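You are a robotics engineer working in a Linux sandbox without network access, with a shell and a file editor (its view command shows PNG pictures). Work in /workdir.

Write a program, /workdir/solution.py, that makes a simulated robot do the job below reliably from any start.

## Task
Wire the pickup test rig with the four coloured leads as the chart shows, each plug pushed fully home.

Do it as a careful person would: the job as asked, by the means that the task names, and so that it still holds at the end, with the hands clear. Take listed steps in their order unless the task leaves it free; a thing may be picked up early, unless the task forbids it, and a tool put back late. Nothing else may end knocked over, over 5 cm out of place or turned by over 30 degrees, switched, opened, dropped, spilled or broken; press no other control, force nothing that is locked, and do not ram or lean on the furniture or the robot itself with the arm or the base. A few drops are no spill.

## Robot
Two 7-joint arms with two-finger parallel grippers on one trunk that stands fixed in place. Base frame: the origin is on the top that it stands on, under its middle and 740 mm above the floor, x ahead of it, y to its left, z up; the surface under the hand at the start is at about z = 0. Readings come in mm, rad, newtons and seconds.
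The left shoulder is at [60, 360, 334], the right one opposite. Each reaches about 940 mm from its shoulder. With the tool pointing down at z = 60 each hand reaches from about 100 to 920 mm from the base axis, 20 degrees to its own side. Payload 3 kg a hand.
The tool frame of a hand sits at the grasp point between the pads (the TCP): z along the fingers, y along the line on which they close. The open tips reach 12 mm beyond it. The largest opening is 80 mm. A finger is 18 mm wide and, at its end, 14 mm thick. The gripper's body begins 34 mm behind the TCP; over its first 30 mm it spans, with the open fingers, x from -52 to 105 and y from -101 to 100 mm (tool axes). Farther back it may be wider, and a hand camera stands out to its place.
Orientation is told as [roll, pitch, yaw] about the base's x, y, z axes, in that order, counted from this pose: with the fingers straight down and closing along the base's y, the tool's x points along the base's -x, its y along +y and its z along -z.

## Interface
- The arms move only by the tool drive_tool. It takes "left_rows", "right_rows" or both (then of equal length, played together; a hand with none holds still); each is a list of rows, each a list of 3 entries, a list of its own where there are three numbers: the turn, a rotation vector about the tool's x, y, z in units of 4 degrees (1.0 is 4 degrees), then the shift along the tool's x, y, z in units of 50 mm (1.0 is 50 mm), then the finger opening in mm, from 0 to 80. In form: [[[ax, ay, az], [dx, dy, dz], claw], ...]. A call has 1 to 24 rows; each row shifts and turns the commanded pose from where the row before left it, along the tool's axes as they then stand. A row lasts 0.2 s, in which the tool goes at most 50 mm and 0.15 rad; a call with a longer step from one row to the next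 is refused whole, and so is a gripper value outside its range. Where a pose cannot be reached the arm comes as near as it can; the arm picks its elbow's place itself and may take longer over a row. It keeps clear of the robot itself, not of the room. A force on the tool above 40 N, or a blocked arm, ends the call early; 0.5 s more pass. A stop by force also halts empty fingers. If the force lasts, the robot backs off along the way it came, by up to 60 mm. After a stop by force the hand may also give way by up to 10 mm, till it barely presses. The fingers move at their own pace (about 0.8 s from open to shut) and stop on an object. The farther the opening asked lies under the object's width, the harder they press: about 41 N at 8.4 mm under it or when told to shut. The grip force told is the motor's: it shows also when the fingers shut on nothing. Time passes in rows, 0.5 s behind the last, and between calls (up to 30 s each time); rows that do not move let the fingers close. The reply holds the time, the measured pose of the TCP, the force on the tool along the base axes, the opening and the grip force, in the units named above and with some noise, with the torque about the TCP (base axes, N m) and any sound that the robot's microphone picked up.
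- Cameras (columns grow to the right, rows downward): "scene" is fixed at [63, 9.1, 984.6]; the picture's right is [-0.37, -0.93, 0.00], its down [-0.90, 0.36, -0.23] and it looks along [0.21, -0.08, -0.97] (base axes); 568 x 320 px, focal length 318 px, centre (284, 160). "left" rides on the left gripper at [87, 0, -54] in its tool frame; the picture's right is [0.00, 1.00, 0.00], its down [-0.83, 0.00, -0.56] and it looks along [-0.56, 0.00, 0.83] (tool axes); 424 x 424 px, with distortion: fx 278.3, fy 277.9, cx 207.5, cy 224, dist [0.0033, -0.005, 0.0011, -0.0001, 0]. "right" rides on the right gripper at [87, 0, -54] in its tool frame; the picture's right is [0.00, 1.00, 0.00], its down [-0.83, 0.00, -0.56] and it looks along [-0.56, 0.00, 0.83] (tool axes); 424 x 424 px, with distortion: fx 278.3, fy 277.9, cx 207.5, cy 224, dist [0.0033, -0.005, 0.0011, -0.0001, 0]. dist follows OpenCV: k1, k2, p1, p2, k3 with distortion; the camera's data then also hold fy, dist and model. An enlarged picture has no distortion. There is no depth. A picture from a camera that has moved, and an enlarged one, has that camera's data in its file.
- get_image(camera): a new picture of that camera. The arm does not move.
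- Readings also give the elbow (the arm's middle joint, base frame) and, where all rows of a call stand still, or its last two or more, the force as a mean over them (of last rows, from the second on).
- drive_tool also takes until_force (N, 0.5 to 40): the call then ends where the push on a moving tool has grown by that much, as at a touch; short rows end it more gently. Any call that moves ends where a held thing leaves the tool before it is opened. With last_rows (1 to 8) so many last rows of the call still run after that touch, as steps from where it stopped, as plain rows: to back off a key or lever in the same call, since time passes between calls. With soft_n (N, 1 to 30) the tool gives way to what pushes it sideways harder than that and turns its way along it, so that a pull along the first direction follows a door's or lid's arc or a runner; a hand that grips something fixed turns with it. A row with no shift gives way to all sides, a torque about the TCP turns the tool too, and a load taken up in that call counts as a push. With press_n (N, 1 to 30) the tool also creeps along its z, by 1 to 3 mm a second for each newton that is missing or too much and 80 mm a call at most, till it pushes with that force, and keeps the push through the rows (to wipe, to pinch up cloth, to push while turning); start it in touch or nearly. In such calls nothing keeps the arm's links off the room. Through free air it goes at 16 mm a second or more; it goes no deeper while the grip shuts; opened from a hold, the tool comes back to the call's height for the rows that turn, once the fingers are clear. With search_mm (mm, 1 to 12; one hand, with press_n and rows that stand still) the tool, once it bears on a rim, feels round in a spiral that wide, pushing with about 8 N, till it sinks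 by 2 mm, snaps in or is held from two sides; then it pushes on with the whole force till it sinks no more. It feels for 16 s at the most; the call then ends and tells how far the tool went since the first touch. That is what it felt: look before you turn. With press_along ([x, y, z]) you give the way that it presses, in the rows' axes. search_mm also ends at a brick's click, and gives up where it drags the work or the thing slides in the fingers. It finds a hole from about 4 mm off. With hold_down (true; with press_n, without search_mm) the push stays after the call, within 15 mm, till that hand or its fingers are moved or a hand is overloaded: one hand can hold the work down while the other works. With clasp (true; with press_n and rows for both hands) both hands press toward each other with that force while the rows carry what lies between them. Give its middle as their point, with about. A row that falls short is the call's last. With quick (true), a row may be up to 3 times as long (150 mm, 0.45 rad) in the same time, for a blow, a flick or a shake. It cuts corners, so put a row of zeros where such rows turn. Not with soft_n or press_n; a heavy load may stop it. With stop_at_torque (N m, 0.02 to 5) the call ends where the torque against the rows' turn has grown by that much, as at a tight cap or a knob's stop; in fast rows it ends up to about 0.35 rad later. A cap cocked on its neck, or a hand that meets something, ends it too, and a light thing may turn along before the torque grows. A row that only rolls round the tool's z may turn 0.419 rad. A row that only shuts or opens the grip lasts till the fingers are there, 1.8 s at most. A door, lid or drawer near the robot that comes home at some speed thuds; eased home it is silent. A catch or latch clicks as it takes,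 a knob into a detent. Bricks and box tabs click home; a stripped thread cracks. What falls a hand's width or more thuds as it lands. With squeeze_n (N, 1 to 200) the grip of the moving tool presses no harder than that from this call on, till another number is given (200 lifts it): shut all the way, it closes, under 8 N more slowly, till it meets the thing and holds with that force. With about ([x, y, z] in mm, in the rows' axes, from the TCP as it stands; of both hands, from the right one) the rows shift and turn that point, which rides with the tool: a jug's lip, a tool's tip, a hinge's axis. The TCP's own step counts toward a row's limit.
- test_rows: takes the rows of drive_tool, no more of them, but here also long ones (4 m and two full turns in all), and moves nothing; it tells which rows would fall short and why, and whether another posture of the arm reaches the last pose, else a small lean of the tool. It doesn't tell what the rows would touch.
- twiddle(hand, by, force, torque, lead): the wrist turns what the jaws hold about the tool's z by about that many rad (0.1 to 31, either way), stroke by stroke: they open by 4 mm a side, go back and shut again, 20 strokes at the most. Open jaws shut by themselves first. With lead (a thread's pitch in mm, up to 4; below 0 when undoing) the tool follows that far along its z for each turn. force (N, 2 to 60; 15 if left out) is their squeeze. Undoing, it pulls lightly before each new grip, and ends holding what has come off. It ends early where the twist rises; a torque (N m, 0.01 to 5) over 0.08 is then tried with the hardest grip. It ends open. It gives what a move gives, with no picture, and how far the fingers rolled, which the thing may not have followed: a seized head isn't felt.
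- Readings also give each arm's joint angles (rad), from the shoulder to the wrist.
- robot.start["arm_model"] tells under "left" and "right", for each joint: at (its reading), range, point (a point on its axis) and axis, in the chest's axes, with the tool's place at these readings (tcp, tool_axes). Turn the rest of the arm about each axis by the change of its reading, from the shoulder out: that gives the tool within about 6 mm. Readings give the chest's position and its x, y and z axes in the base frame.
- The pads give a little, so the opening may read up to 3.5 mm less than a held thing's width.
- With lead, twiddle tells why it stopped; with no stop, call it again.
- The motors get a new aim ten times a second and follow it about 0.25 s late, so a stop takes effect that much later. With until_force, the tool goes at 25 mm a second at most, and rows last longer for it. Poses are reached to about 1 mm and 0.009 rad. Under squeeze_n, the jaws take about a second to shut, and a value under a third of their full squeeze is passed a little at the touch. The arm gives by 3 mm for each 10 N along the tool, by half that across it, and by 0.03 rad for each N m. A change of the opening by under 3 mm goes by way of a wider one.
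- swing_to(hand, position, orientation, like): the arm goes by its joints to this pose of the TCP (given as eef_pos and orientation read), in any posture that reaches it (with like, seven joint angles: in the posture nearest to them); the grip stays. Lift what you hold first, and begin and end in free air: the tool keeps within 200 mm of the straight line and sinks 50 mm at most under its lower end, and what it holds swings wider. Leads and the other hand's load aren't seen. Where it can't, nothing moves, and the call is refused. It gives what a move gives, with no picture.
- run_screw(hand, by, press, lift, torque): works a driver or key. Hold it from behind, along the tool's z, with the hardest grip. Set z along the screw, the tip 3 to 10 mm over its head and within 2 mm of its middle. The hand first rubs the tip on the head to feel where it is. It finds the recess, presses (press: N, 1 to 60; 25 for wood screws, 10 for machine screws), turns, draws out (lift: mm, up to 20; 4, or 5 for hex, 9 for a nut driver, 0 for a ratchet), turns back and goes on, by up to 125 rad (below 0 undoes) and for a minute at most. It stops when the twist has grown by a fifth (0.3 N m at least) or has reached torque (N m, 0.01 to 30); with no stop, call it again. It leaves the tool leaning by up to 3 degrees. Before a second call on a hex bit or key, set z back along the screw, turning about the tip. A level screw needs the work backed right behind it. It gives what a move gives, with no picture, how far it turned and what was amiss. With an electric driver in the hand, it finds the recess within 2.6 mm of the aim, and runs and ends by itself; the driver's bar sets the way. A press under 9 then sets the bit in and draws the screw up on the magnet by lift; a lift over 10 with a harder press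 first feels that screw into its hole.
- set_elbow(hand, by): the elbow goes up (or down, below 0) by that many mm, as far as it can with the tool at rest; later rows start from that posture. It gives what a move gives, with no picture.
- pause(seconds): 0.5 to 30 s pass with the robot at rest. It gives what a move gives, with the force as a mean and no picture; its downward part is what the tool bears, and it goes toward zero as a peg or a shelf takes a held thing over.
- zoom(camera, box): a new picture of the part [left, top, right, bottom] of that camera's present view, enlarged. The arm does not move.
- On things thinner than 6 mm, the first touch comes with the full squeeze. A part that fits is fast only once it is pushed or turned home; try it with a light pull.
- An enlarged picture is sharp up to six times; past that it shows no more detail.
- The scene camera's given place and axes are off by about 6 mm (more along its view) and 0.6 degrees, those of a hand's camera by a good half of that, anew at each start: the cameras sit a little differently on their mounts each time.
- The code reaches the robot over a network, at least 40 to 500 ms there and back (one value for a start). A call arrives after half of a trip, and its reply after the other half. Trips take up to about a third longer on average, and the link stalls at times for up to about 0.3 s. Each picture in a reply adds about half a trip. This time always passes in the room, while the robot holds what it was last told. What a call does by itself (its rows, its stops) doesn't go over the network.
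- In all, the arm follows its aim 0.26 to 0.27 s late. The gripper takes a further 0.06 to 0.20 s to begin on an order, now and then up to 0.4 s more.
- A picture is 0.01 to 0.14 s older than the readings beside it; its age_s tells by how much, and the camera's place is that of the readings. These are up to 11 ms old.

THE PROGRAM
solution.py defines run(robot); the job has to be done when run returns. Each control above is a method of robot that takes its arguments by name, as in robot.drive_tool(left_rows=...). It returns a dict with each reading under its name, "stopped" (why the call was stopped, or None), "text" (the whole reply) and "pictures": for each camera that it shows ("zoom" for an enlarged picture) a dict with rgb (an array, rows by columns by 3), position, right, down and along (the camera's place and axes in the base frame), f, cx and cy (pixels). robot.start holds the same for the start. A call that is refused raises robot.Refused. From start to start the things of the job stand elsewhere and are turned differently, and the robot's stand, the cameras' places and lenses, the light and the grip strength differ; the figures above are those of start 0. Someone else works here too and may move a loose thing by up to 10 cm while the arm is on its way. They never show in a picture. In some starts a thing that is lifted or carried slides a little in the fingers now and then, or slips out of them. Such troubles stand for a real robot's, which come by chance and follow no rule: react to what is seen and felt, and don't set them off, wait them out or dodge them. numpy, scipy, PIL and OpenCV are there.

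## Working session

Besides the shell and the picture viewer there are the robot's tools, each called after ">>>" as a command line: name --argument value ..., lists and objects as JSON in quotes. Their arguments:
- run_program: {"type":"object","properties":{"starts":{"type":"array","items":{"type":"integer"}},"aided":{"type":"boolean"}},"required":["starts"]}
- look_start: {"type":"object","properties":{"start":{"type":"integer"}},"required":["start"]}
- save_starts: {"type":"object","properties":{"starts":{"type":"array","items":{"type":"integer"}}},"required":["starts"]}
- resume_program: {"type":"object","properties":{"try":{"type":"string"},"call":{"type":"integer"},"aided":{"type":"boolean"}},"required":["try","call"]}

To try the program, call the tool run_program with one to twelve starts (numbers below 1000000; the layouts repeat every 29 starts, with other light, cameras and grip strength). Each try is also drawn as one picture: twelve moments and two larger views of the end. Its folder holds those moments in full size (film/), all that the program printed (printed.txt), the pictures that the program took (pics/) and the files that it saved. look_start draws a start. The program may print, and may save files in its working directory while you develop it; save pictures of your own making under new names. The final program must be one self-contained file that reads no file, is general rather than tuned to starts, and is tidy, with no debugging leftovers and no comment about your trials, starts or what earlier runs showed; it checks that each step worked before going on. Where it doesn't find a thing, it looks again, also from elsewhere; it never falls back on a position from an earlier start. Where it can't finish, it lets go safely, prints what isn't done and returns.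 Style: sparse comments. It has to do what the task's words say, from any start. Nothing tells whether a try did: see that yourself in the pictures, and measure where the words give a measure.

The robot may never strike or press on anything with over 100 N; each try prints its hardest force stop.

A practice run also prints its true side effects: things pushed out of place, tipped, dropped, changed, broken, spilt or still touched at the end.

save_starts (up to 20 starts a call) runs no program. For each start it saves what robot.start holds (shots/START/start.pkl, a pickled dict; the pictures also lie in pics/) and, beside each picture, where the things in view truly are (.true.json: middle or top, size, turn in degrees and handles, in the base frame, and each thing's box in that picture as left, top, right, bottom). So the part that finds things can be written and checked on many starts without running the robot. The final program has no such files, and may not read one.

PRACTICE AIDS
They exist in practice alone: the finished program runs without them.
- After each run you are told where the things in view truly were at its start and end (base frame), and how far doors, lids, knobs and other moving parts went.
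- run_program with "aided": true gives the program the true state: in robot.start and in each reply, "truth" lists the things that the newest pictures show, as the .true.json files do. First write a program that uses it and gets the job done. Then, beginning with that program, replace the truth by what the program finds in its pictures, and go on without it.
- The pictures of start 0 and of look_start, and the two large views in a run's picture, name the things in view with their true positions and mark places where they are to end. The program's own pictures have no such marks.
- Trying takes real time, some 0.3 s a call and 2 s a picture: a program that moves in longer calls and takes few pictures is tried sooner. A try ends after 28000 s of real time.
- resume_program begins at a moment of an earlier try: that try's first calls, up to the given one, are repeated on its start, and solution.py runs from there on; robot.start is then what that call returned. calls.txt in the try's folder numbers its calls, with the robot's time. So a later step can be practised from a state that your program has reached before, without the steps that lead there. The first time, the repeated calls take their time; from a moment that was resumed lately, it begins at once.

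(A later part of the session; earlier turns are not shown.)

View /workdir/v/scenes6.png

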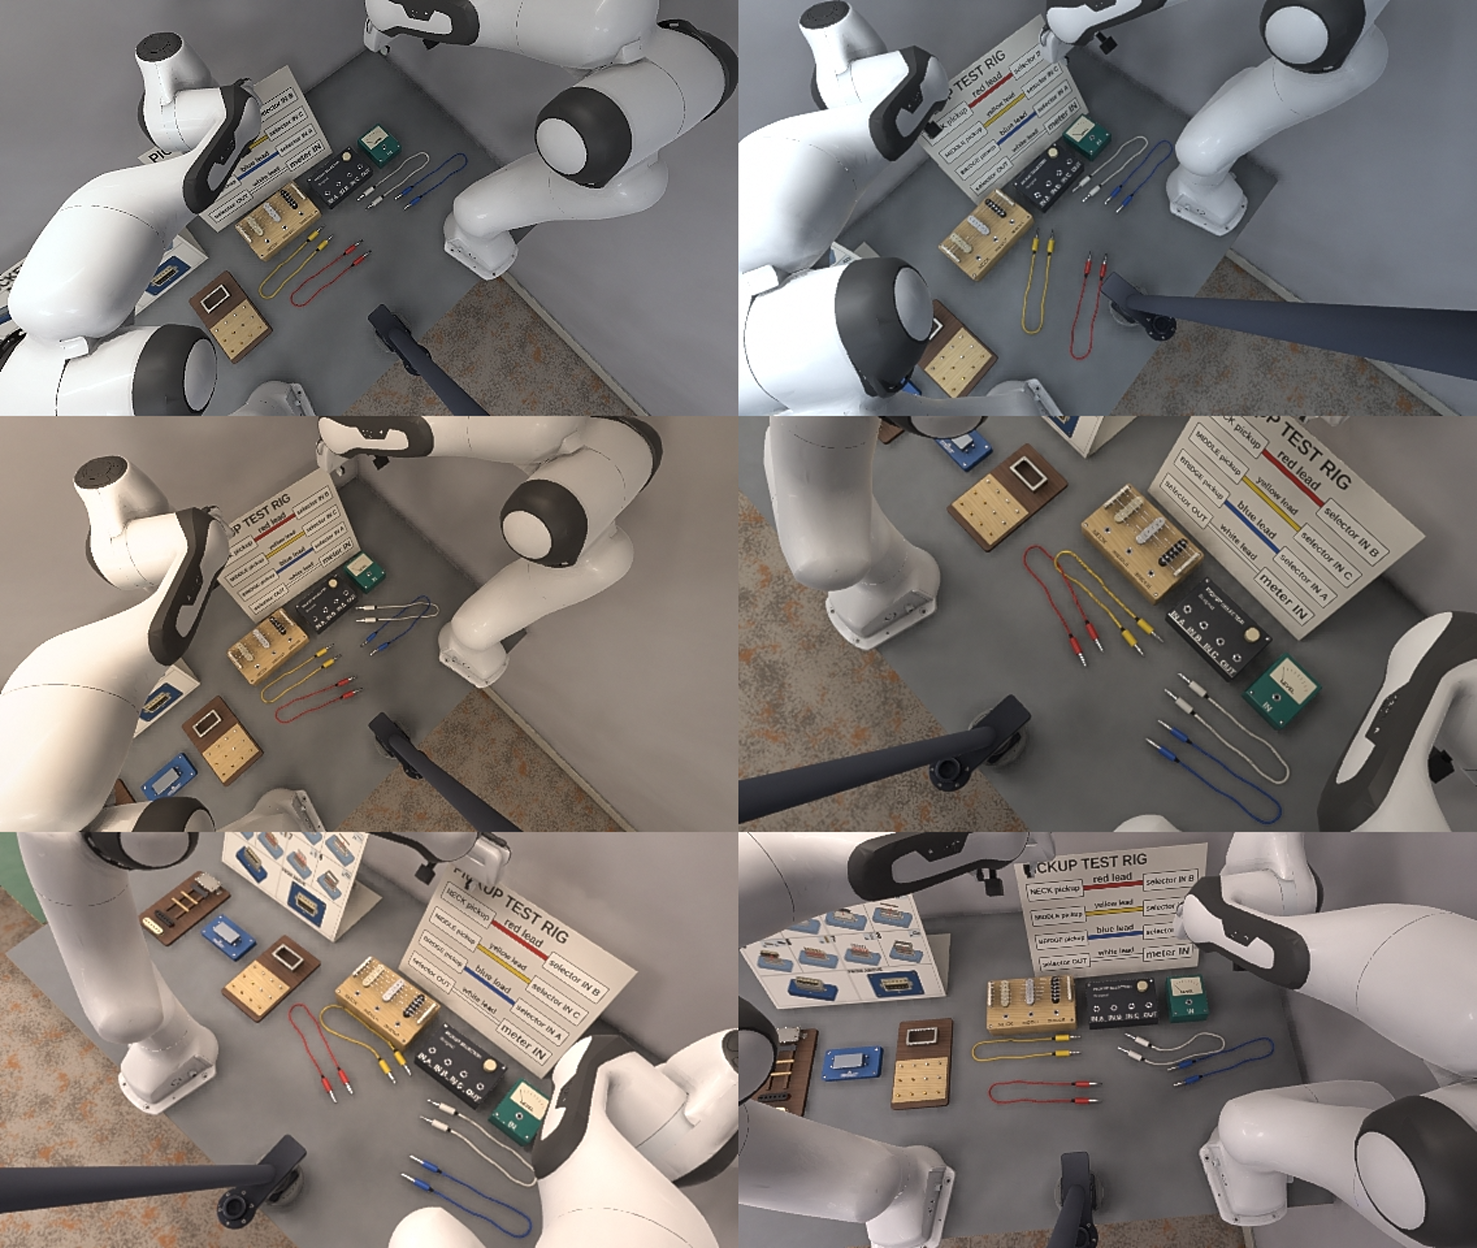

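View /workdir/v/scenes12.png

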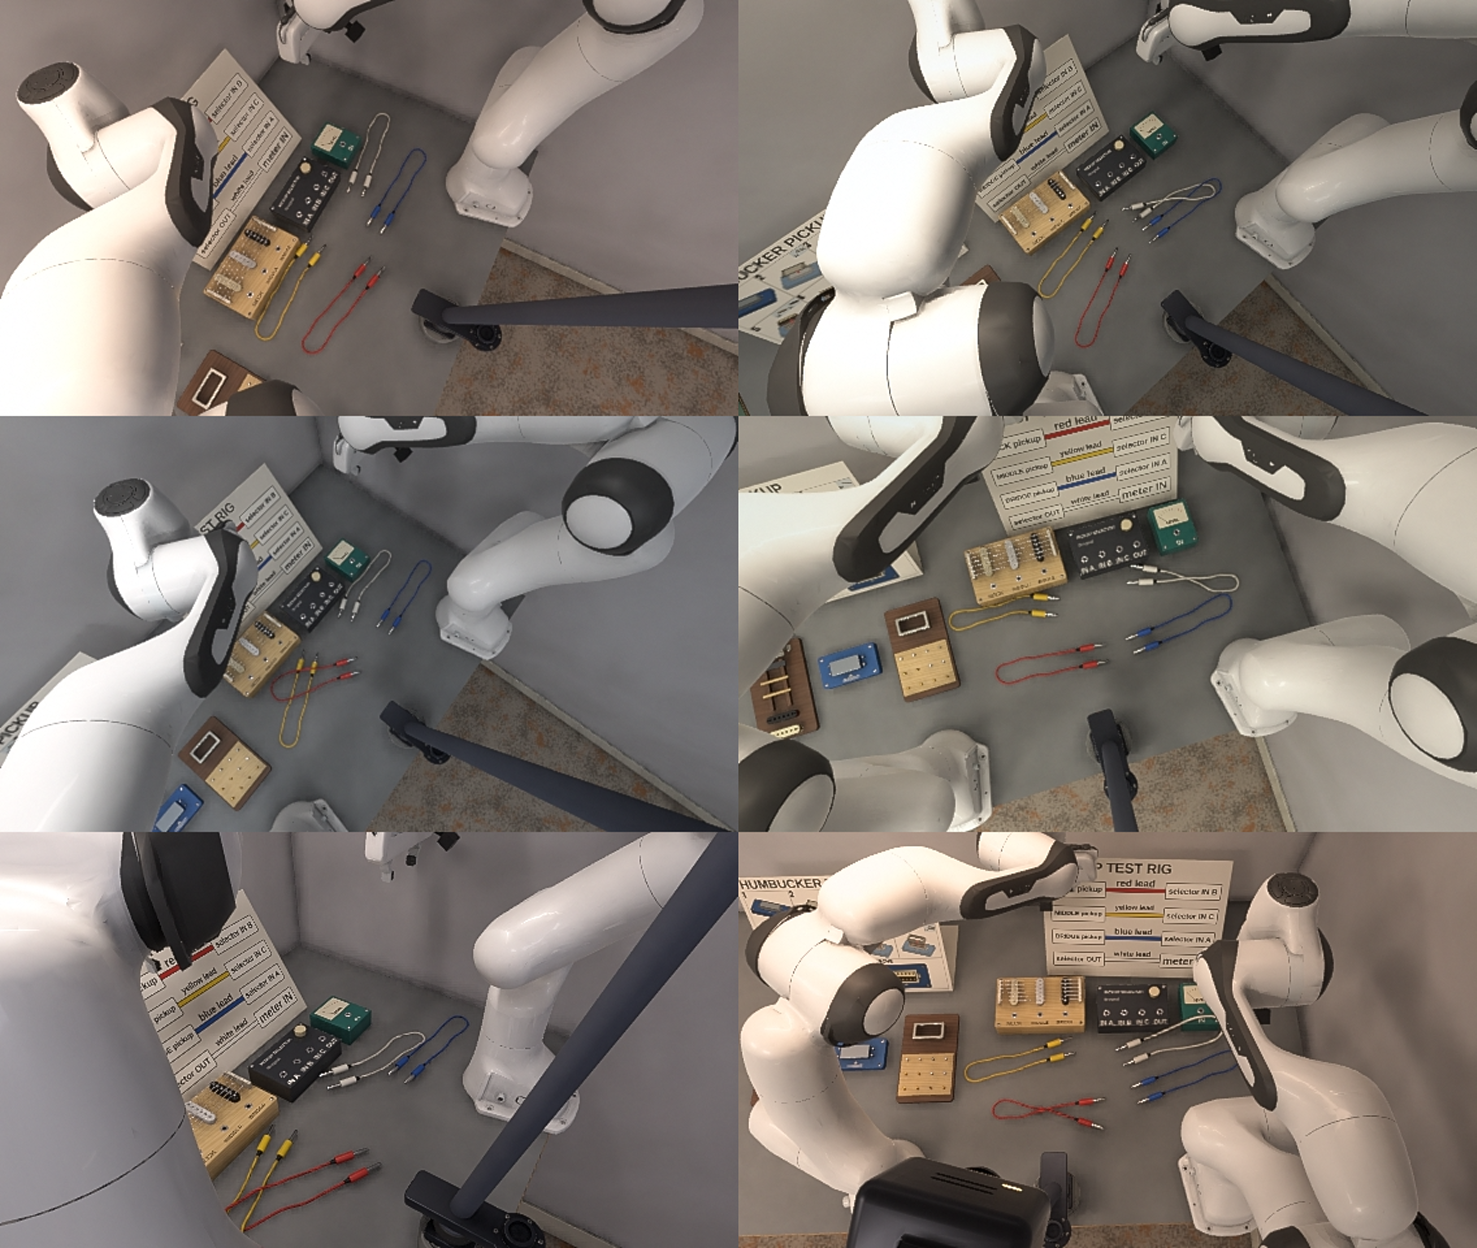

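View /workdir/v/scenes18.png

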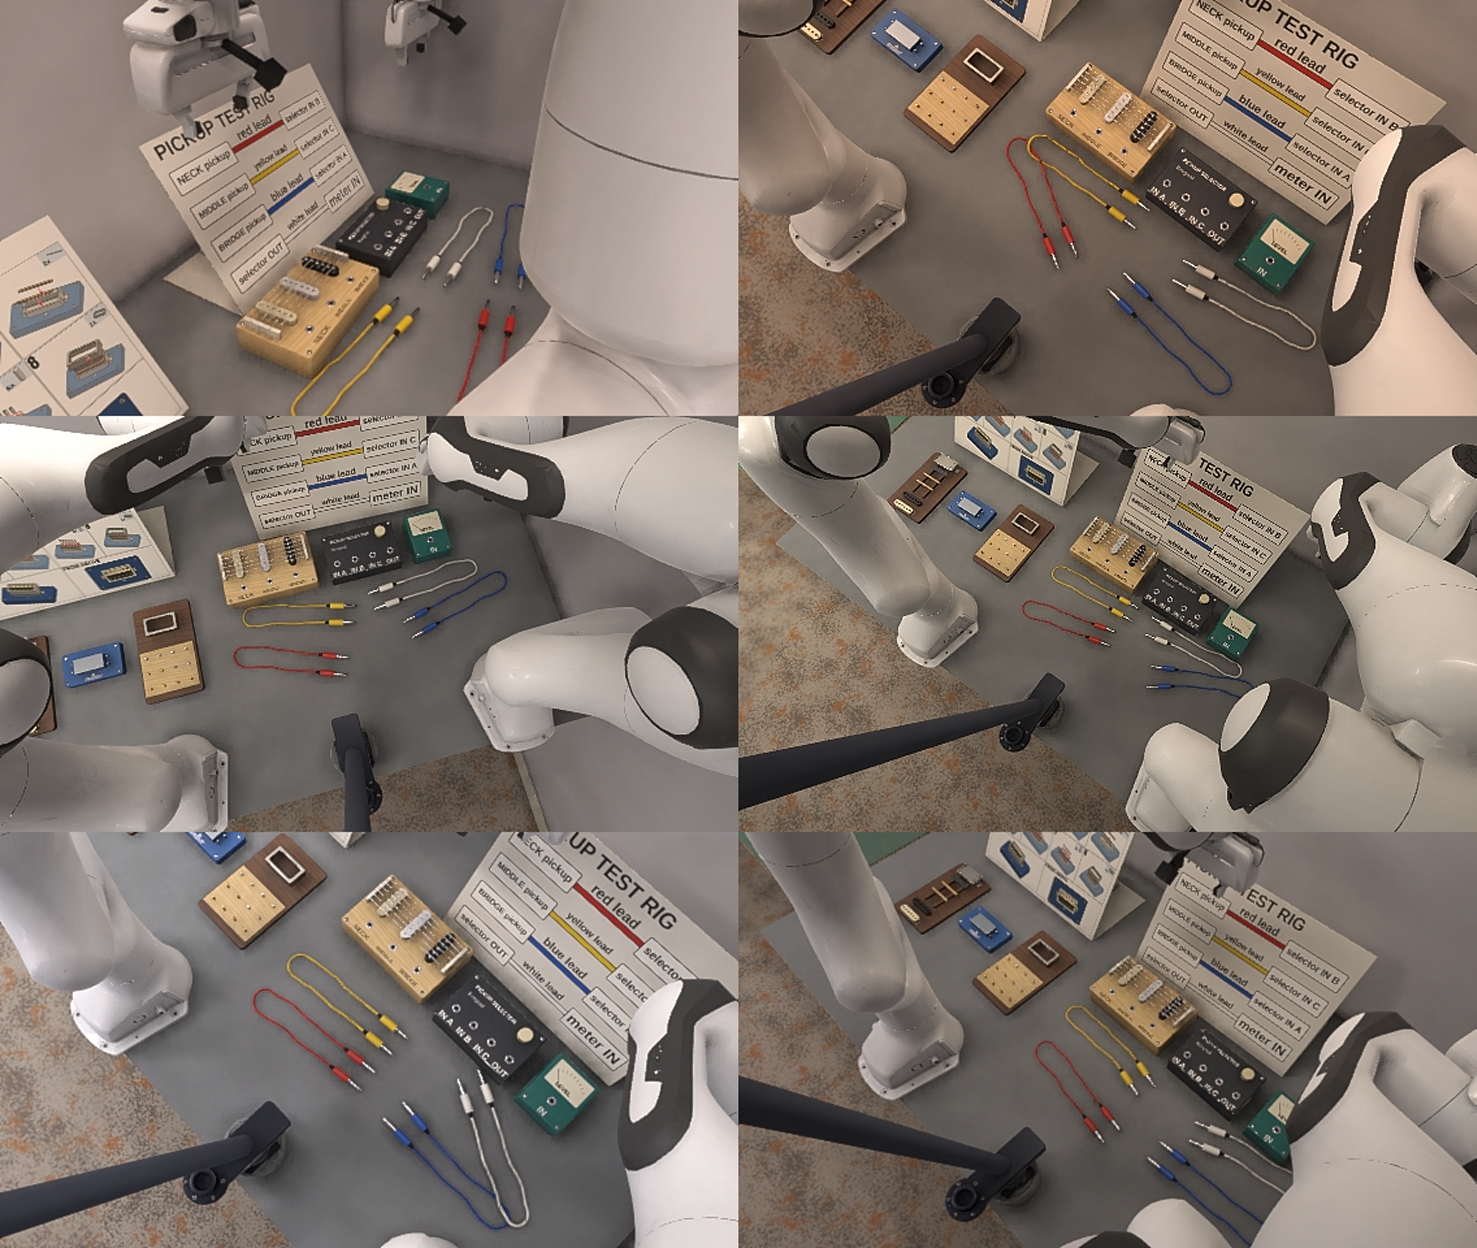

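View /workdir/v/scenes24.png

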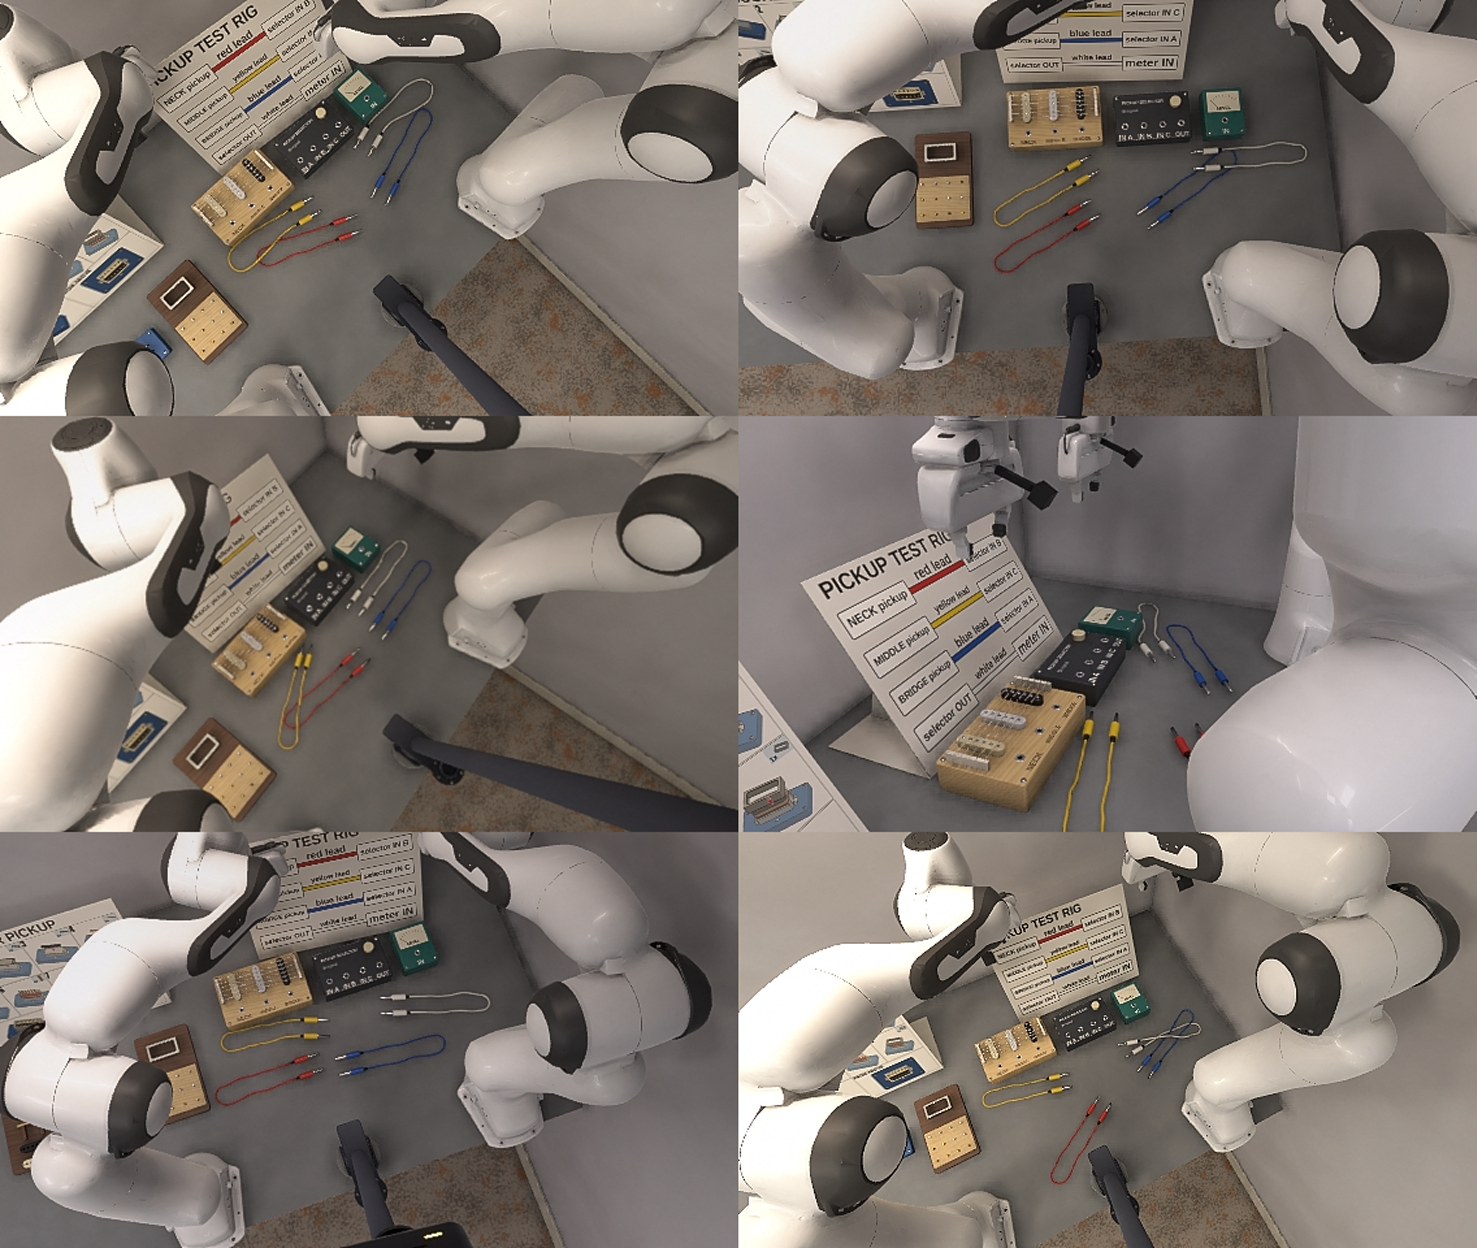

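```bash
cd /workdir; mkdir -p dev; cat > dev/base.py <<'E'
import numpy as np, cv2, pickle
from scipy.spatial.transform import Rotation as Rot
R0 = np.diag([-1., 1., -1.])
def rot(v): return Rot.from_rotvec(v).as_matrix()
def Rz(a): return rot([0,0,np.radians(a)])
def Ry(a): return rot([0,np.radians(a),0])
def Rx(a): return rot([np.radians(a),0,0])
class Bot:
    def __init__(s, robot):
        s.r = robot; s.last = robot.start; s.grip={h: min(80,robot.start[h+'_finger_gap']) for h in ('left','right')}; s.n=0
    def pose(s, h):
        return np.array(s.last[h+'_eef_pos'],float), Rot.from_euler('xyz', s.last[h+'_orientation']).as_matrix() @ R0
    def rows(s, h, p, R, step=45, turn=0.14, n=None):
        p0, Ra = s.pose(h)
        w = Rot.from_matrix(Ra.T @ R).as_rotvec(); d = np.asarray(p,float)-p0
        n = n or max(1, int(np.ceil(max(np.linalg.norm(d)/step, np.linalg.norm(w)/turn))))
        out=[]
        for i in range(n):
            Ri = Ra @ rot(w*i/n)
            out.append([list(np.degrees(w/n)/4), list(Ri.T @ d/n/50), s.grip[h]])
        return out
    def move(s, h, p, R, step=45, turn=0.14, **kw):
        rows = s.rows(h,p,R,step,turn)
        for i in range(0,len(rows),24):
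            s.last = s.r.drive_tool(**{h+'_rows': rows[i:i+24]}, **kw)
            if s.last['stopped']: print('STOP', s.last['stopped']); break
        q,Q = s.pose(h)
        print('move',h,np.round(p,1),'err',np.round(q-p,1),np.round(np.degrees(Rot.from_matrix(Q@R.T).as_rotvec()),2),'q',s.last[h+'_joint angles'],'F',s.last[h+'_force'],'t',s.last['clock'])
        return s.last
    def claw(s,h,g,**kw):
        s.grip[h]=g
        s.last = s.r.drive_tool(**{h+'_rows': [[[0,0,0],[0,0,0],g]]}, **kw)
        print('claw',g,s.last[h+'_finger_gap'],s.last[h+'_grip_force'],s.last[h+'_force'])
    def keep(s,name,pic):
        pickle.dump(pic,open(name+'.pkl','wb')); return pic
    def img(s,c,name):
        return s.keep(name,s.r.get_image(camera=c)['pictures'][c])
    def zoom(s,c,box,name):
        return s.keep(name,s.r.zoom(camera=c,box=[int(b) for b in box])['pictures']['zoom'])
def project(pic,P):
    d=np.asarray(P,float)-pic['position']; z=d@pic['along']
    return np.stack([pic['cx']+pic['f']*(d@pic['right'])/z, pic['cy']+pic.get('fy',pic['f'])*(d@pic['down'])/z],-1)
def ray(pic,uv):
    uv=np.asarray(uv,float)
    return pic['along']+((uv[...,0]-pic['cx'])/pic['f'])[...,None]*pic['right']+((uv[...,1]-pic['cy'])/pic.get('fy',pic['f']))[...,None]*pic['down']
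def onz(pic,uv,z):
    r=ray(pic,uv); return pic['position']+r*((z-pic['position'][2])/r[...,2])[...,None]
E
cat > dev/e1.py <<'E'
def run(robot):
    b=Bot(robot)
    r=b.move('left',[450,250,350],R0)
    print(r['text']); print(r['pictures'].keys())
    Rd=Ry(34)@R0
    b.move('right',[330,-100,260],Rd)
    p=b.img('right','a')
    print({k:v for k,v in p.items() if k!='rgb'})
    z=b.zoom('right',[0,0,212,212],'a1')
    print({k:(v if k!='rgb' else v.shape) for k,v in z.items()})
    b.move('right',[370,-130,150],Rd)
    p=b.img('right','b')
    u,v=project(p,[410,-130,40])
    z=b.zoom('right',[u-90,v-90,u+90,v+90],'b1')
    u,v=project(p,[300,-228,7])
    z=b.zoom('right',[u-50,v-50,u+50,v+50],'b2')
    b.move('right',[370,80,150],Rd)
    p=b.img('right','c')
    u,v=project(p,[300,17,7])
    z=b.zoom('right',[u-50,v-50,u+50,v+50],'c1')
    u,v=project(p,[400,80,40])
    z=b.zoom('right',[u-110,v-110,u+110,v+110],'c2')
    b.move('right',[300,-100,200],R0)
    b.img('right','d')
    b.move('right',[330,-100,100],Ry(-25)@R0)
    b.img('right','e')
    b.img('scene','f')
    b.move('right',[330,-150,300],R0)
    b.move('left',[330,200,250],Rz(-90)@Ry(-56)@R0)
    b.img('left','g')
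    r=robot.test_rows(right_rows=[[[0,0,0],[0,0,1],80]])
    print(r)
E
cat dev/base.py dev/e1.py > solution.py
```

```text
(no output)
```

>>> run_program --starts '[0]'

```text
start 0: the program crashed; ended at 5 s after 7 calls; force stops 0; side effects: none; picture: runs/004_start0/film.png
truly, at the start (base frame, mm): red patch lead middle [102.0, 62.0, 3.0]; red jack plug middle [156.0, -63.0, 7.0], turned -141.0 degrees; red jack plug middle [190.0, -42.0, 7.0], turned 9.0 degrees; yellow patch lead middle [330.0, 149.0, 3.0]; yellow jack plug middle [279.0, 22.0, 7.0], turned 173.0 degrees; yellow jack plug middle [318.0, 12.0, 7.0], turned 179.0 degrees; blue patch lead middle [281.0, -370.0, 5.0]; blue jack plug middle [206.0, -256.0, 7.0], turned 28.0 degrees; blue jack plug middle [238.0, -239.0, 7.0], turned 24.0 degrees; white patch lead middle [283.0, -360.0, 6.0]; white jack plug middle [283.0, -230.0, 8.0], turned 172.0 degrees; white jack plug middle [316.0, -227.0, 7.0], turned 161.0 degrees; wiring chart middle [612.0, -164.0, 133.0], turned -91.0 degrees
truly, at the end (base frame, mm): red patch lead middle [102.0, 62.0, 3.0]; red jack plug middle [156.0, -63.0, 7.0], turned -141.0 degrees; red jack plug middle [190.0, -42.0, 7.0], turned 9.0 degrees; yellow patch lead middle [330.0, 149.0, 3.0]; yellow jack plug middle [279.0, 22.0, 7.0], turned 173.0 degrees; yellow jack plug middle [318.0, 12.0, 7.0], turned 179.0 degrees; blue patch lead middle [281.0, -370.0, 5.0]; blue jack plug middle [206.0, -256.0, 7.0], turned 28.0 degrees; blue jack plug middle [238.0, -239.0, 7.0], turned 24.0 degrees; white patch lead middle [283.0, -360.0, 6.0]; white jack plug middle [283.0, -230.0, 8.0], turned 172.0 degrees; white jack plug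 middle [316.0, -227.0, 7.0], turned 161.0 degrees; wiring chart middle [612.0, -164.0, 133.0], turned -91.0 degrees; pickup cover middle [385.0, 355.0, 17.0], turned -90.0 degrees; pole piece board middle [325.0, 355.0, 7.0], turned -90.0 degrees; pickup leaflet middle [593.0, 520.0, 133.0], turned -90.0 degrees
3 -0.23 -0.  ] q [0.302, -0.45, -0.024, 2.484, -0.01, 1.105, 0.284] F [0.9, 0.2, 0.2] t 1.6
clock: 1.6
left_eef_pos: [450.8, 249.8, 350.6]
left_orientation: [-0.004, -0.004, 0.0]
left_force: [0.9, 0.2, 0.2]
left_ft_torque: [0.01, -0.01, 0.01]
left_finger_gap: 80.3
left_grip_force: 0.1
left_joint angles: [0.302, -0.45, -0.024, 2.484, -0.01, 1.105, 0.284]
left_elbow: [0.3, 380.9, 655.8]
right_eef_pos: [474.9, -341.5, 350.9]
right_orientation: [0.0, 0.0, 0.0]
right_force: [0.9, 0.7, 0.4]
right_ft_torque: [-0.03, 0.01, -0.03]
right_finger_gap: 79.8
right_grip_force: 0.1
right_joint angles: [0.045, -0.419, -0.002, 2.454, 0.0, 1.107, 0.044]
right_elbow: [6.8, -364.5, 654.0]
left joints allow a turn about the tool's z of: [4.887, -1.92]
chest position: [0.1, -0.0, 333.9]
chest axes: [[1.0, 0.0001, 0.0], [-0.0001, 1.0, 0.0], [0.0, 0.0, 1.0]]
dict_keys([])
move right [ 330 -100  260] err [ 0.5  1.2 -1.3] [ 0.   -0.02  0.06] q [0.309, -0.129, 0.293, 2.389, 0.358, 1.401, 0.431] F [-0.5, 0.8, 0.4] t 3.8
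{'position': array([288. , -99.6, 352.4]), 'right': array([-8.e-04,  1.e+00,  8.e-04]), 'down': array([1.0e+00, 8.0e-04, 3.9e-03]), 'along': array([ 3.9e-03,  8.0e-04, -1.0e+00]), 'f': 278.3, 'cx': 207.5, 'cy': 224.0, 'fy': 277.9, 'dist': array([ 0.0033, -0.005 ,  0.0011, -0.0001,  0.    ]), 'model': 'radial', 'age_s': 0.035}
{'position': array([288.1, -99.8, 352.5]), 'right': array([-3.0e-04,  1.0e+00,  1.4e-03]), 'down': array([1.e+00, 3.e-04, 4.e-03]), 'along': array([ 0.004 ,  0.0014, -1.    ]), 'f': 551.8, 'cx': 414.2, 'cy': 447.7, 'age_s': 0.052, 'rgb': (424, 424, 3)}
move right [ 370 -130  150] err [-0.3  1.5 -0.1] [0.09 0.21 0.05] q [0.265, 0.138, 0.253, 2.402, 0.278, 1.15, 0.34] F [-0.3, 0.7, 0.2] t 5.2
Traceback (most recent call last):
  File "solution.py", line 61, in run
    z=b.zoom('right',[u-90,v-90,u+90,v+90],'b1')
  File "solution.py", line 39, in zoom
    return s.keep(name,s.r.zoom(camera=c,box=[int(b) for b in box])['pictures']['zoom'])
                       ~~~~~~~~^^^^^^^^^^^^^^^^^^^^^^^^^^^^^^^^^^^^
Refused: 426 is not a number from 0 to 424
```

```bash
cd /workdir; python3 - <<'E'
s=open('dev/base.py').read()
s=s.replace("""        return s.keep(name,s.r.zoom(""","""        W,H=(568,320) if c=='scene' else (424,424)
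        l,t,r,b=box; dx=max(0,-l)-max(0,r-W); dy=max(0,-t)-max(0,b-H); box=[l+dx,t+dy,r+dx,b+dy]
        return s.keep(name,s.r.zoom(""")
open('dev/base.py','w').write(s)
s=open('dev/e1.py').read()
s=s.replace("print(r['text']); print(r['pictures'].keys())","")
s=s.replace("print({k:v for k,v in p.items() if k!='rgb'})","").replace("print({k:(v if k!='rgb' else v.shape) for k,v in z.items()})","")
s=s.replace("[370,-130,150]","[420,-130,150]").replace("[370,80,150]","[400,80,150]")
open('dev/e1.py','w').write(s)
E
cat dev/base.py dev/e1.py > solution.py
```

```text
(no output)
```

>>> run_program --starts '[0]' --aided true

```text
start 0: the program ran to its end; ended at 18 s after 21 calls; force stops 0; side effects: none; picture: runs/005_start0/film.png
truly, at the start (base frame, mm): red patch lead middle [102.0, 62.0, 3.0]; red jack plug middle [156.0, -63.0, 7.0], turned -141.0 degrees; red jack plug middle [190.0, -42.0, 7.0], turned 9.0 degrees; yellow patch lead middle [330.0, 149.0, 3.0]; yellow jack plug middle [279.0, 22.0, 7.0], turned 173.0 degrees; yellow jack plug middle [318.0, 12.0, 7.0], turned 179.0 degrees; blue patch lead middle [281.0, -370.0, 5.0]; blue jack plug middle [206.0, -256.0, 7.0], turned 28.0 degrees; blue jack plug middle [238.0, -239.0, 7.0], turned 24.0 degrees; white patch lead middle [283.0, -360.0, 6.0]; white jack plug middle [283.0, -230.0, 8.0], turned 172.0 degrees; white jack plug middle [316.0, -227.0, 7.0], turned 161.0 degrees; wiring chart middle [612.0, -164.0, 133.0], turned -91.0 degrees
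truly, at the end (base frame, mm): red patch lead middle [102.0, 62.0, 3.0]; red jack plug middle [156.0, -63.0, 7.0], turned -141.0 degrees; red jack plug middle [190.0, -42.0, 7.0], turned 9.0 degrees; yellow patch lead middle [330.0, 149.0, 3.0]; yellow jack plug middle [279.0, 22.0, 7.0], turned 173.0 degrees; yellow jack plug middle [318.0, 12.0, 7.0], turned 179.0 degrees; blue patch lead middle [281.0, -370.0, 5.0]; blue jack plug middle [206.0, -256.0, 7.0], turned 28.0 degrees; blue jack plug middle [238.0, -239.0, 7.0], turned 24.0 degrees; white patch lead middle [283.0, -360.0, 6.0]; white jack plug middle [283.0, -230.0, 8.0], turned 172.0 degrees; white jack plug middle [316.0, -227.0, 7.0], turned 161.0 degrees; wiring chart middle [612.0, -164.0, 133.0], turned -91.0 degrees; pole piece board middle [325.0, 355.0, 7.0], turned -90.0 degrees; pickup leaflet middle [593.0, 520.0, 133.0], turned -90.0 degrees
17.9
{'stopped': None, 'text': 'every row is in reach', 'every row is in reach': '', 'truth': [{'name': 'red patch lead', 'centre': [102.0, 62.0, 3.0], 'corners': [[43.0, 124.0, 2.0], [138.0, -35.0, 7.0], [172.0, -14.0, 7.0], [68.0, 143.0, 2.0]], 'top_z': 7.0}, {'name': 'red jack plug', 'centre': [156.0, -63.0, 7.0], 'size': [14.0, 14.0, 72.0], 'yaw': -141.0, 'tilt': 90, 'foot_top_z': [0.0, 14.0]}, {'name': 'red jack plug', 'centre': [190.0, -42.0, 7.0], 'size': [14.0, 14.0, 72.0], 'yaw': 9.0, 'tilt': 90, 'foot_top_z': [0.0, 14.0]}, {'name': 'yellow patch lead', 'centre': [330.0, 149.0, 3.0], 'corners': [[287.0, 55.0, 7.0], [326.0, 45.0, 7.0], [364.0, 229.0, 2.0], [332.0, 235.0, 2.0]], 'top_z': 7.0}, {'name': 'yellow jack plug', 'centre': [279.0, 22.0, 7.0], 'size': [14.0, 14.0, 72.0], 'yaw': 173.0, 'tilt': 90, 'foot_top_z': [0.0, 14.0]}, {'name': 'yellow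 jack plug', 'centre': [318.0, 12.0, 7.0], 'size': [14.0, 14.0, 72.0], 'yaw': 179.0, 'tilt': 90, 'foot_top_z': [0.0, 14.0]}, {'name': 'blue patch lead', 'centre': [281.0, -370.0, 5.0], 'corners': [[222.0, -286.0, 7.0], [309.0, -455.0, 6.0], [337.0, -441.0, 2.0], [252.0, -270.0, 7.0]], 'top_z': 7.0}, {'name': 'blue jack plug', 'centre': [206.0, -256.0, 7.0], 'size': [14.0, 14.0, 72.0], 'yaw': 28.0, 'tilt': 90, 'foot_top_z': [-1.0, 15.0]}, {'name': 'blue jack plug', 'centre': [238.0, -239.0, 7.0], 'size': [14.0, 14.0, 72.0], 'yaw': 24.0, 'tilt': 90, 'foot_top_z': [-1.0, 15.0]}, {'name': 'white patch lead', 'centre': [283.0, -360.0, 6.0], 'corners': [[251.0, -444.0, 3.0], [277.0, -451.0, 2.0], [308.0, -260.0, 7.0], [287.0, -263.0, 7.0]], 'top_z': 11.0}, {'name': 'white jack plug', 'centre': [283.0, -230.0, 8.0], 'size': [14.0, 14.0, 72.0], 'yaw': 172.0, 'tilt': 92, 'foot_top_z': [-1.0, 17.0]}, {'name': 'white jack plug', 'centre': [316.0, -227.0, 7.0], 'size': [14.0, 14.0, 72.0], 'yaw': 161.0, 'tilt': 90, 'foot_top_z': [0.0, 14.0]}, {'name': 'wiring chart', 'centre': [612.0, -164.0, 133.0], 'size': [420.0, 183.0, 265.0], 'yaw': -91.0, 'tilt': 0, 'foot_top_z': [0.0, 265.0]}, {'name': 'pickup cover', 'centre': [385.0, 355.0, 17.0], 'size': [72.0, 40.0, 17.0], 'yaw': -90.0, 'tilt': 0, 'foot_top_z': [9.0, 26.0]}, {'name': 'pole piece board', 'centre': [325.0, 355.0, 7.0], 'size': [130.0, 220.0, 14.0], 'yaw': -90.0, 'tilt': 0, 'foot_top_z': [0.0, 14.0]}, {'name': 'pickup leaflet', 'centre': [593.0, 520.0, 133.0], 'size': [420.0, 193.0, 265.0], 'yaw': -90.0, 'tilt': 0, 'foot_top_z': [0.0, 265.0]}], 'pictures': {}}
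```

```bash
cd /workdir; ls runs/005_start0 runs/005_start0/*/; cut -c1-220 runs/005_start0/printed.txt | head -20; cat > dev/grid.py <<'E'
import sys,cv2,numpy as np,pickle
def load(f):
    if f.endswith('.pkl'): return pickle.load(open(f,'rb'))['rgb'][...,::-1].copy()
    return cv2.imread(f)
def grid(ims,cols,h=424):
    ims=[cv2.resize(i,(int(i.shape[1]*h/i.shape[0]),h),interpolation=cv2.INTER_CUBIC if h>i.shape[0] else cv2.INTER_AREA) for i in ims]
    rows=[np.hstack(ims[k:k+cols]) for k in range(0,len(ims),cols)]
    W=max(r.shape[1] for r in rows)
    return np.vstack([np.pad(r,((0,0),(0,W-r.shape[1]),(0,0))) for r in rows])
if __name__=='__main__':
    out,cols,h=sys.argv[1],int(sys.argv[2]),int(sys.argv[3])
    cv2.imwrite(out,grid([load(f) for f in sys.argv[4:]],cols,h))
E
cd runs/005_start0; python3 ../../dev/grid.py ../../v/g.png 4 424 a.pkl b.pkl b1.pkl b2.pkl c.pkl c1.pkl c2.pkl d.pkl e.pkl g.pkl f.pkl
```

```text
runs/005_start0:
a.pkl
a1.pkl
b.pkl
b1.pkl
b2.pkl
c.pkl
c1.pkl
c2.pkl
calls.txt
d.pkl
e.pkl
f.pkl
film
film.png
g.pkl
pics
printed.txt
solution.py

runs/005_start0/film/:
00_0s.png
01_0s.png
02_5s.png
03_5s.png
04_5s.png
05_11s.png
06_11s.png
07_14s.png
08_14s.png
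09_14s.png
10_18s.png
11_18s.png

runs/005_start0/pics/:
000_left.json
000_left.png
000_right.json
000_right.png
000_scene.json
000_scene.png
003_right.json
003_right.png
004_zoom.json
004_zoom.png
007_right.json
007_right.png
008_zoom.json
008_zoom.png
009_zoom.json
009_zoom.png
011_right.json
011_right.png
012_zoom.json
012_zoom.png
013_zoom.json
013_zoom.png
016_right.json
016_right.png
018_right.json
018_right.png
019_scene.json
019_scene.png
022_left.json
022_left.png
move left [450 250 350] err [0.3 0.2 0.5] [-0.23 -0.23 -0.  ] q [0.302, -0.454, -0.026, 2.485, -0.01, 1.105, 0.283] F [0.9, 0.2, 0.2] t 1.6
move right [ 330 -100  260] err [ 0.2  1.3 -1.4] [-0.1   0.03  0.18] q [0.309, -0.127, 0.293, 2.389, 0.356, 1.403, 0.433] F [0.4, -0.6, 0.3] t 3.6
move right [ 420 -130  150] err [ 0.2  0.1 -0.2] [0.09 0.21 0.05] q [0.244, 0.244, 0.223, 2.246, 0.223, 1.206, 0.337] F [-0.4, 0.6, 0.0] t 5.2
move right [400  80 150] err [ 1.  -0.9  0.1] [ 0.1  -0.02  0.05] q [0.471, 0.524, 0.347, 1.854, 0.264, 1.225, 0.667] F [-0.1, 0.6, 0.8] t 8.0
move right [ 300 -100  200] err [-1.   1.5  4.9] [-0.12 -0.29 -0.29] q [0.494, -0.401, 0.377, 2.834, 0.222, 0.693, 0.679] F [0.9, 0.4, 0.3] t 10.7
move right [ 330 -100  100] err [-2.8 -3.2 -1. ] [-0.1   0.42  0.01] q [-0.853, -0.417, 1.674, 2.915, -0.686, -0.134, 1.583] F [0.1, -0.5, 0.8] t 13.5
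STOP stopped in row 1 (right hand): the arm was blocked (arm near the robot's body); the commanded pose is now the measured one
move right [ 330 -150  300] err [  -1.1   45.7 -191.2] [  0.31 -24.24   0.17] q [-0.77, -0.37, 1.566, 2.92, -0.705, -0.093, 1.56] F [-0.5, -0.5, 0.5] t 14.7
move left [330 200 250] err [-0.6  0.3  0.8] [ 0.14 -0.1   0.19] q [0.304, -0.649, -0.204, 3.033, 1.121, 0.974, -2.22] F [0.7, 0.9, -0.1] t 17.9
{'stopped': None, 'text': 'every row is in reach', 'every row is in reach': '', 'truth': [{'name': 'red patch lead', 'centre': [102.0, 62.0, 3.0], 'corners': [[43.0, 124.0, 2.0], [138.0, -35.0, 7.0], [172.0, -14.0, 7.0],
```

View /workdir/v/g.png

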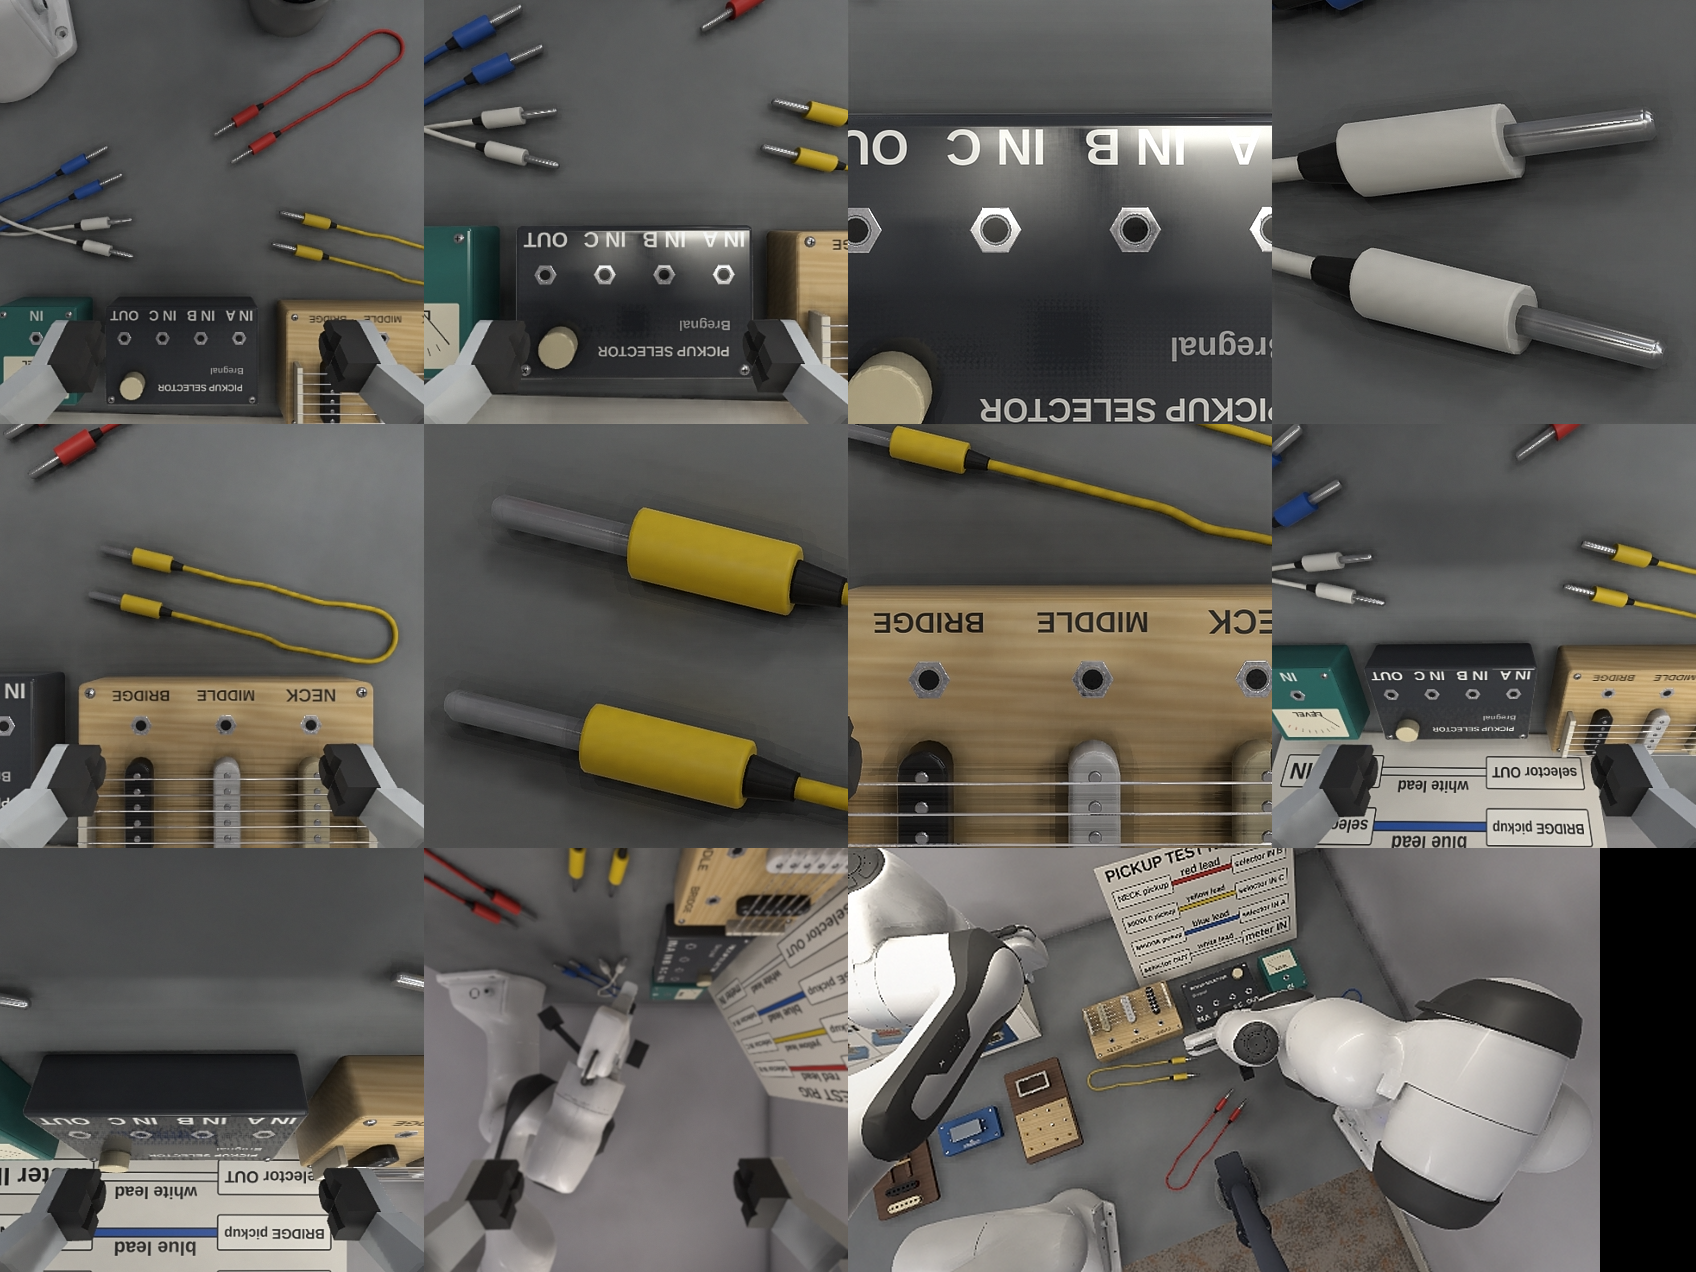

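```bash
cd /workdir; cat > dev/m1.py <<'E'
import sys; sys.path.insert(0,'/workdir/dev')
from base import *
np.set_printoptions(precision=2,suppress=True)
L=lambda n: pickle.load(open(f'/workdir/runs/005_start0/{n}.pkl','rb'))
def tri(obs):
    A=np.zeros((3,3));b=np.zeros(3)
    for pic,uv in obs:
        r=ray(pic,uv); r/=np.linalg.norm(r); M=np.eye(3)-np.outer(r,r); A+=M; b+=M@pic['position']
    return np.linalg.solve(A,b)
a,b,c,d,b1,c2,b2,c1=[L(n) for n in 'a b c d b1 c2 b2 c1'.split()]
print('OUT',tri([(a,(124.5,338.5)),(b,(121.5,274.5)),(d,(119.5,270))]))
print('C',tri([(a,(163,338.5)),(b1,(147,230)),(d,(160,270))]))
print('B',tri([(a,(201,338.5)),(b1,(287.5,229.5)),(d,(201,269.5))]))
print('A',tri([(a,(239,338)),(b,(299.5,274)),(d,(242,269.5))]))
print('meter',tri([(a,(36.5,338.5)),(d,(26,271))]))
print('BRIDGE',tri([(c2,(81,255.5)),(d,(335.5,269))]))
print('MID',tri([(c2,(244,255.5)),(d,(395,269))]))
print(onz(c,[[141,301],[226,301],[311,301]],40))
print('board corners',onz(c,[[79,261],[373,261]],40))
print('sel corners',onz(b,[[93,227],[327,226],[92,379],[329,378]],40))
print('nut', onz(b1,[[122,230],[172,230],[135,230],[159,230]],42))
P=onz(c1,[[20,282],[160,309],[327,348],[375,360]],7); print(P, np.linalg.norm(np.diff(P,axis=0),axis=1))
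P=onz(c1,[[250,297],[234,366],[100,278],[93,311]],7); print(P, np.linalg.norm(np.diff(P,axis=0),axis=1))
E
python3 dev/m1.py
cat > dev/e2.py <<'E'
def run(robot):
    b=Bot(robot)
    b.move('left',[450,200,330],R0)
    b.move('right',[400,-200,300],R0)
    b.claw('right',14)
    b.move('left',[400,120,300],Rz(-90)@Ry(-56)@R0)
    p=b.img('left','a')
    u,v=project(p,[400,-200,360])
    b.zoom('left',[u-110,v-110,u+110,v+110],'a1')
    u,v=project(p,[400,-200,310])
    b.zoom('left',[u-35,v-35,u+35,v+35],'a2')
    b.img('right','r')
    b.zoom('right',[137,284,277,424],'r1')
    b.move('right',[400,-200,300],Rz(90)@R0)
    p=b.img('left','b')
    u,v=project(p,[400,-200,360])
    b.zoom('left',[u-110,v-110,u+110,v+110],'b1')
    u,v=project(p,[400,-200,310])
    b.zoom('left',[u-35,v-35,u+35,v+35],'b2')
    b.claw('right',80)
    b.move('right',[400,-200,300],Rz(45)@R0)
    u,v=project(p,[400,-200,310])
    b.zoom('left',[u-45,v-45,u+45,v+45],'c2')
E
cat dev/base.py dev/e2.py > solution.py
```

```text
OUT [ 413.85 -191.05   47.78]
C [ 413.92 -149.11   47.82]
B [ 414.01 -107.03   47.2 ]
A [413.52 -65.05  47.62]
meter [ 414.44 -288.     47.86]
BRIDGE [413.22  31.9   48.05]
MID [412.39  91.52  49.71]
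[[415.45  29.83  40.  ]
 [415.52  92.07  40.  ]
 [415.59 154.4   40.  ]]
board corners [[386.07 -15.44  40.  ]
 [386.24 199.84  40.  ]]
sel corners [[ 380.08 -214.25   40.  ]
 [ 379.31  -42.97   40.  ]
 [ 491.51 -215.02   40.  ]
 [ 490.88  -41.42   40.  ]]
nut [[ 414.63 -157.72   42.  ]
 [ 414.63 -142.33   42.  ]
 [ 414.63 -153.72   42.  ]
 [ 414.63 -146.33   42.  ]]
[[313.65 -22.28   7.  ]
 [319.06   5.78   7.  ]
 [326.89  39.29   7.  ]
 [329.3   48.92   7.  ]] [28.58 34.4   9.93]
[[316.66  23.84   7.  ]
 [330.5   20.61   7.  ]
 [312.85  -6.24   7.  ]
 [319.46  -7.66   7.  ]] [14.22 32.14  6.77]
```

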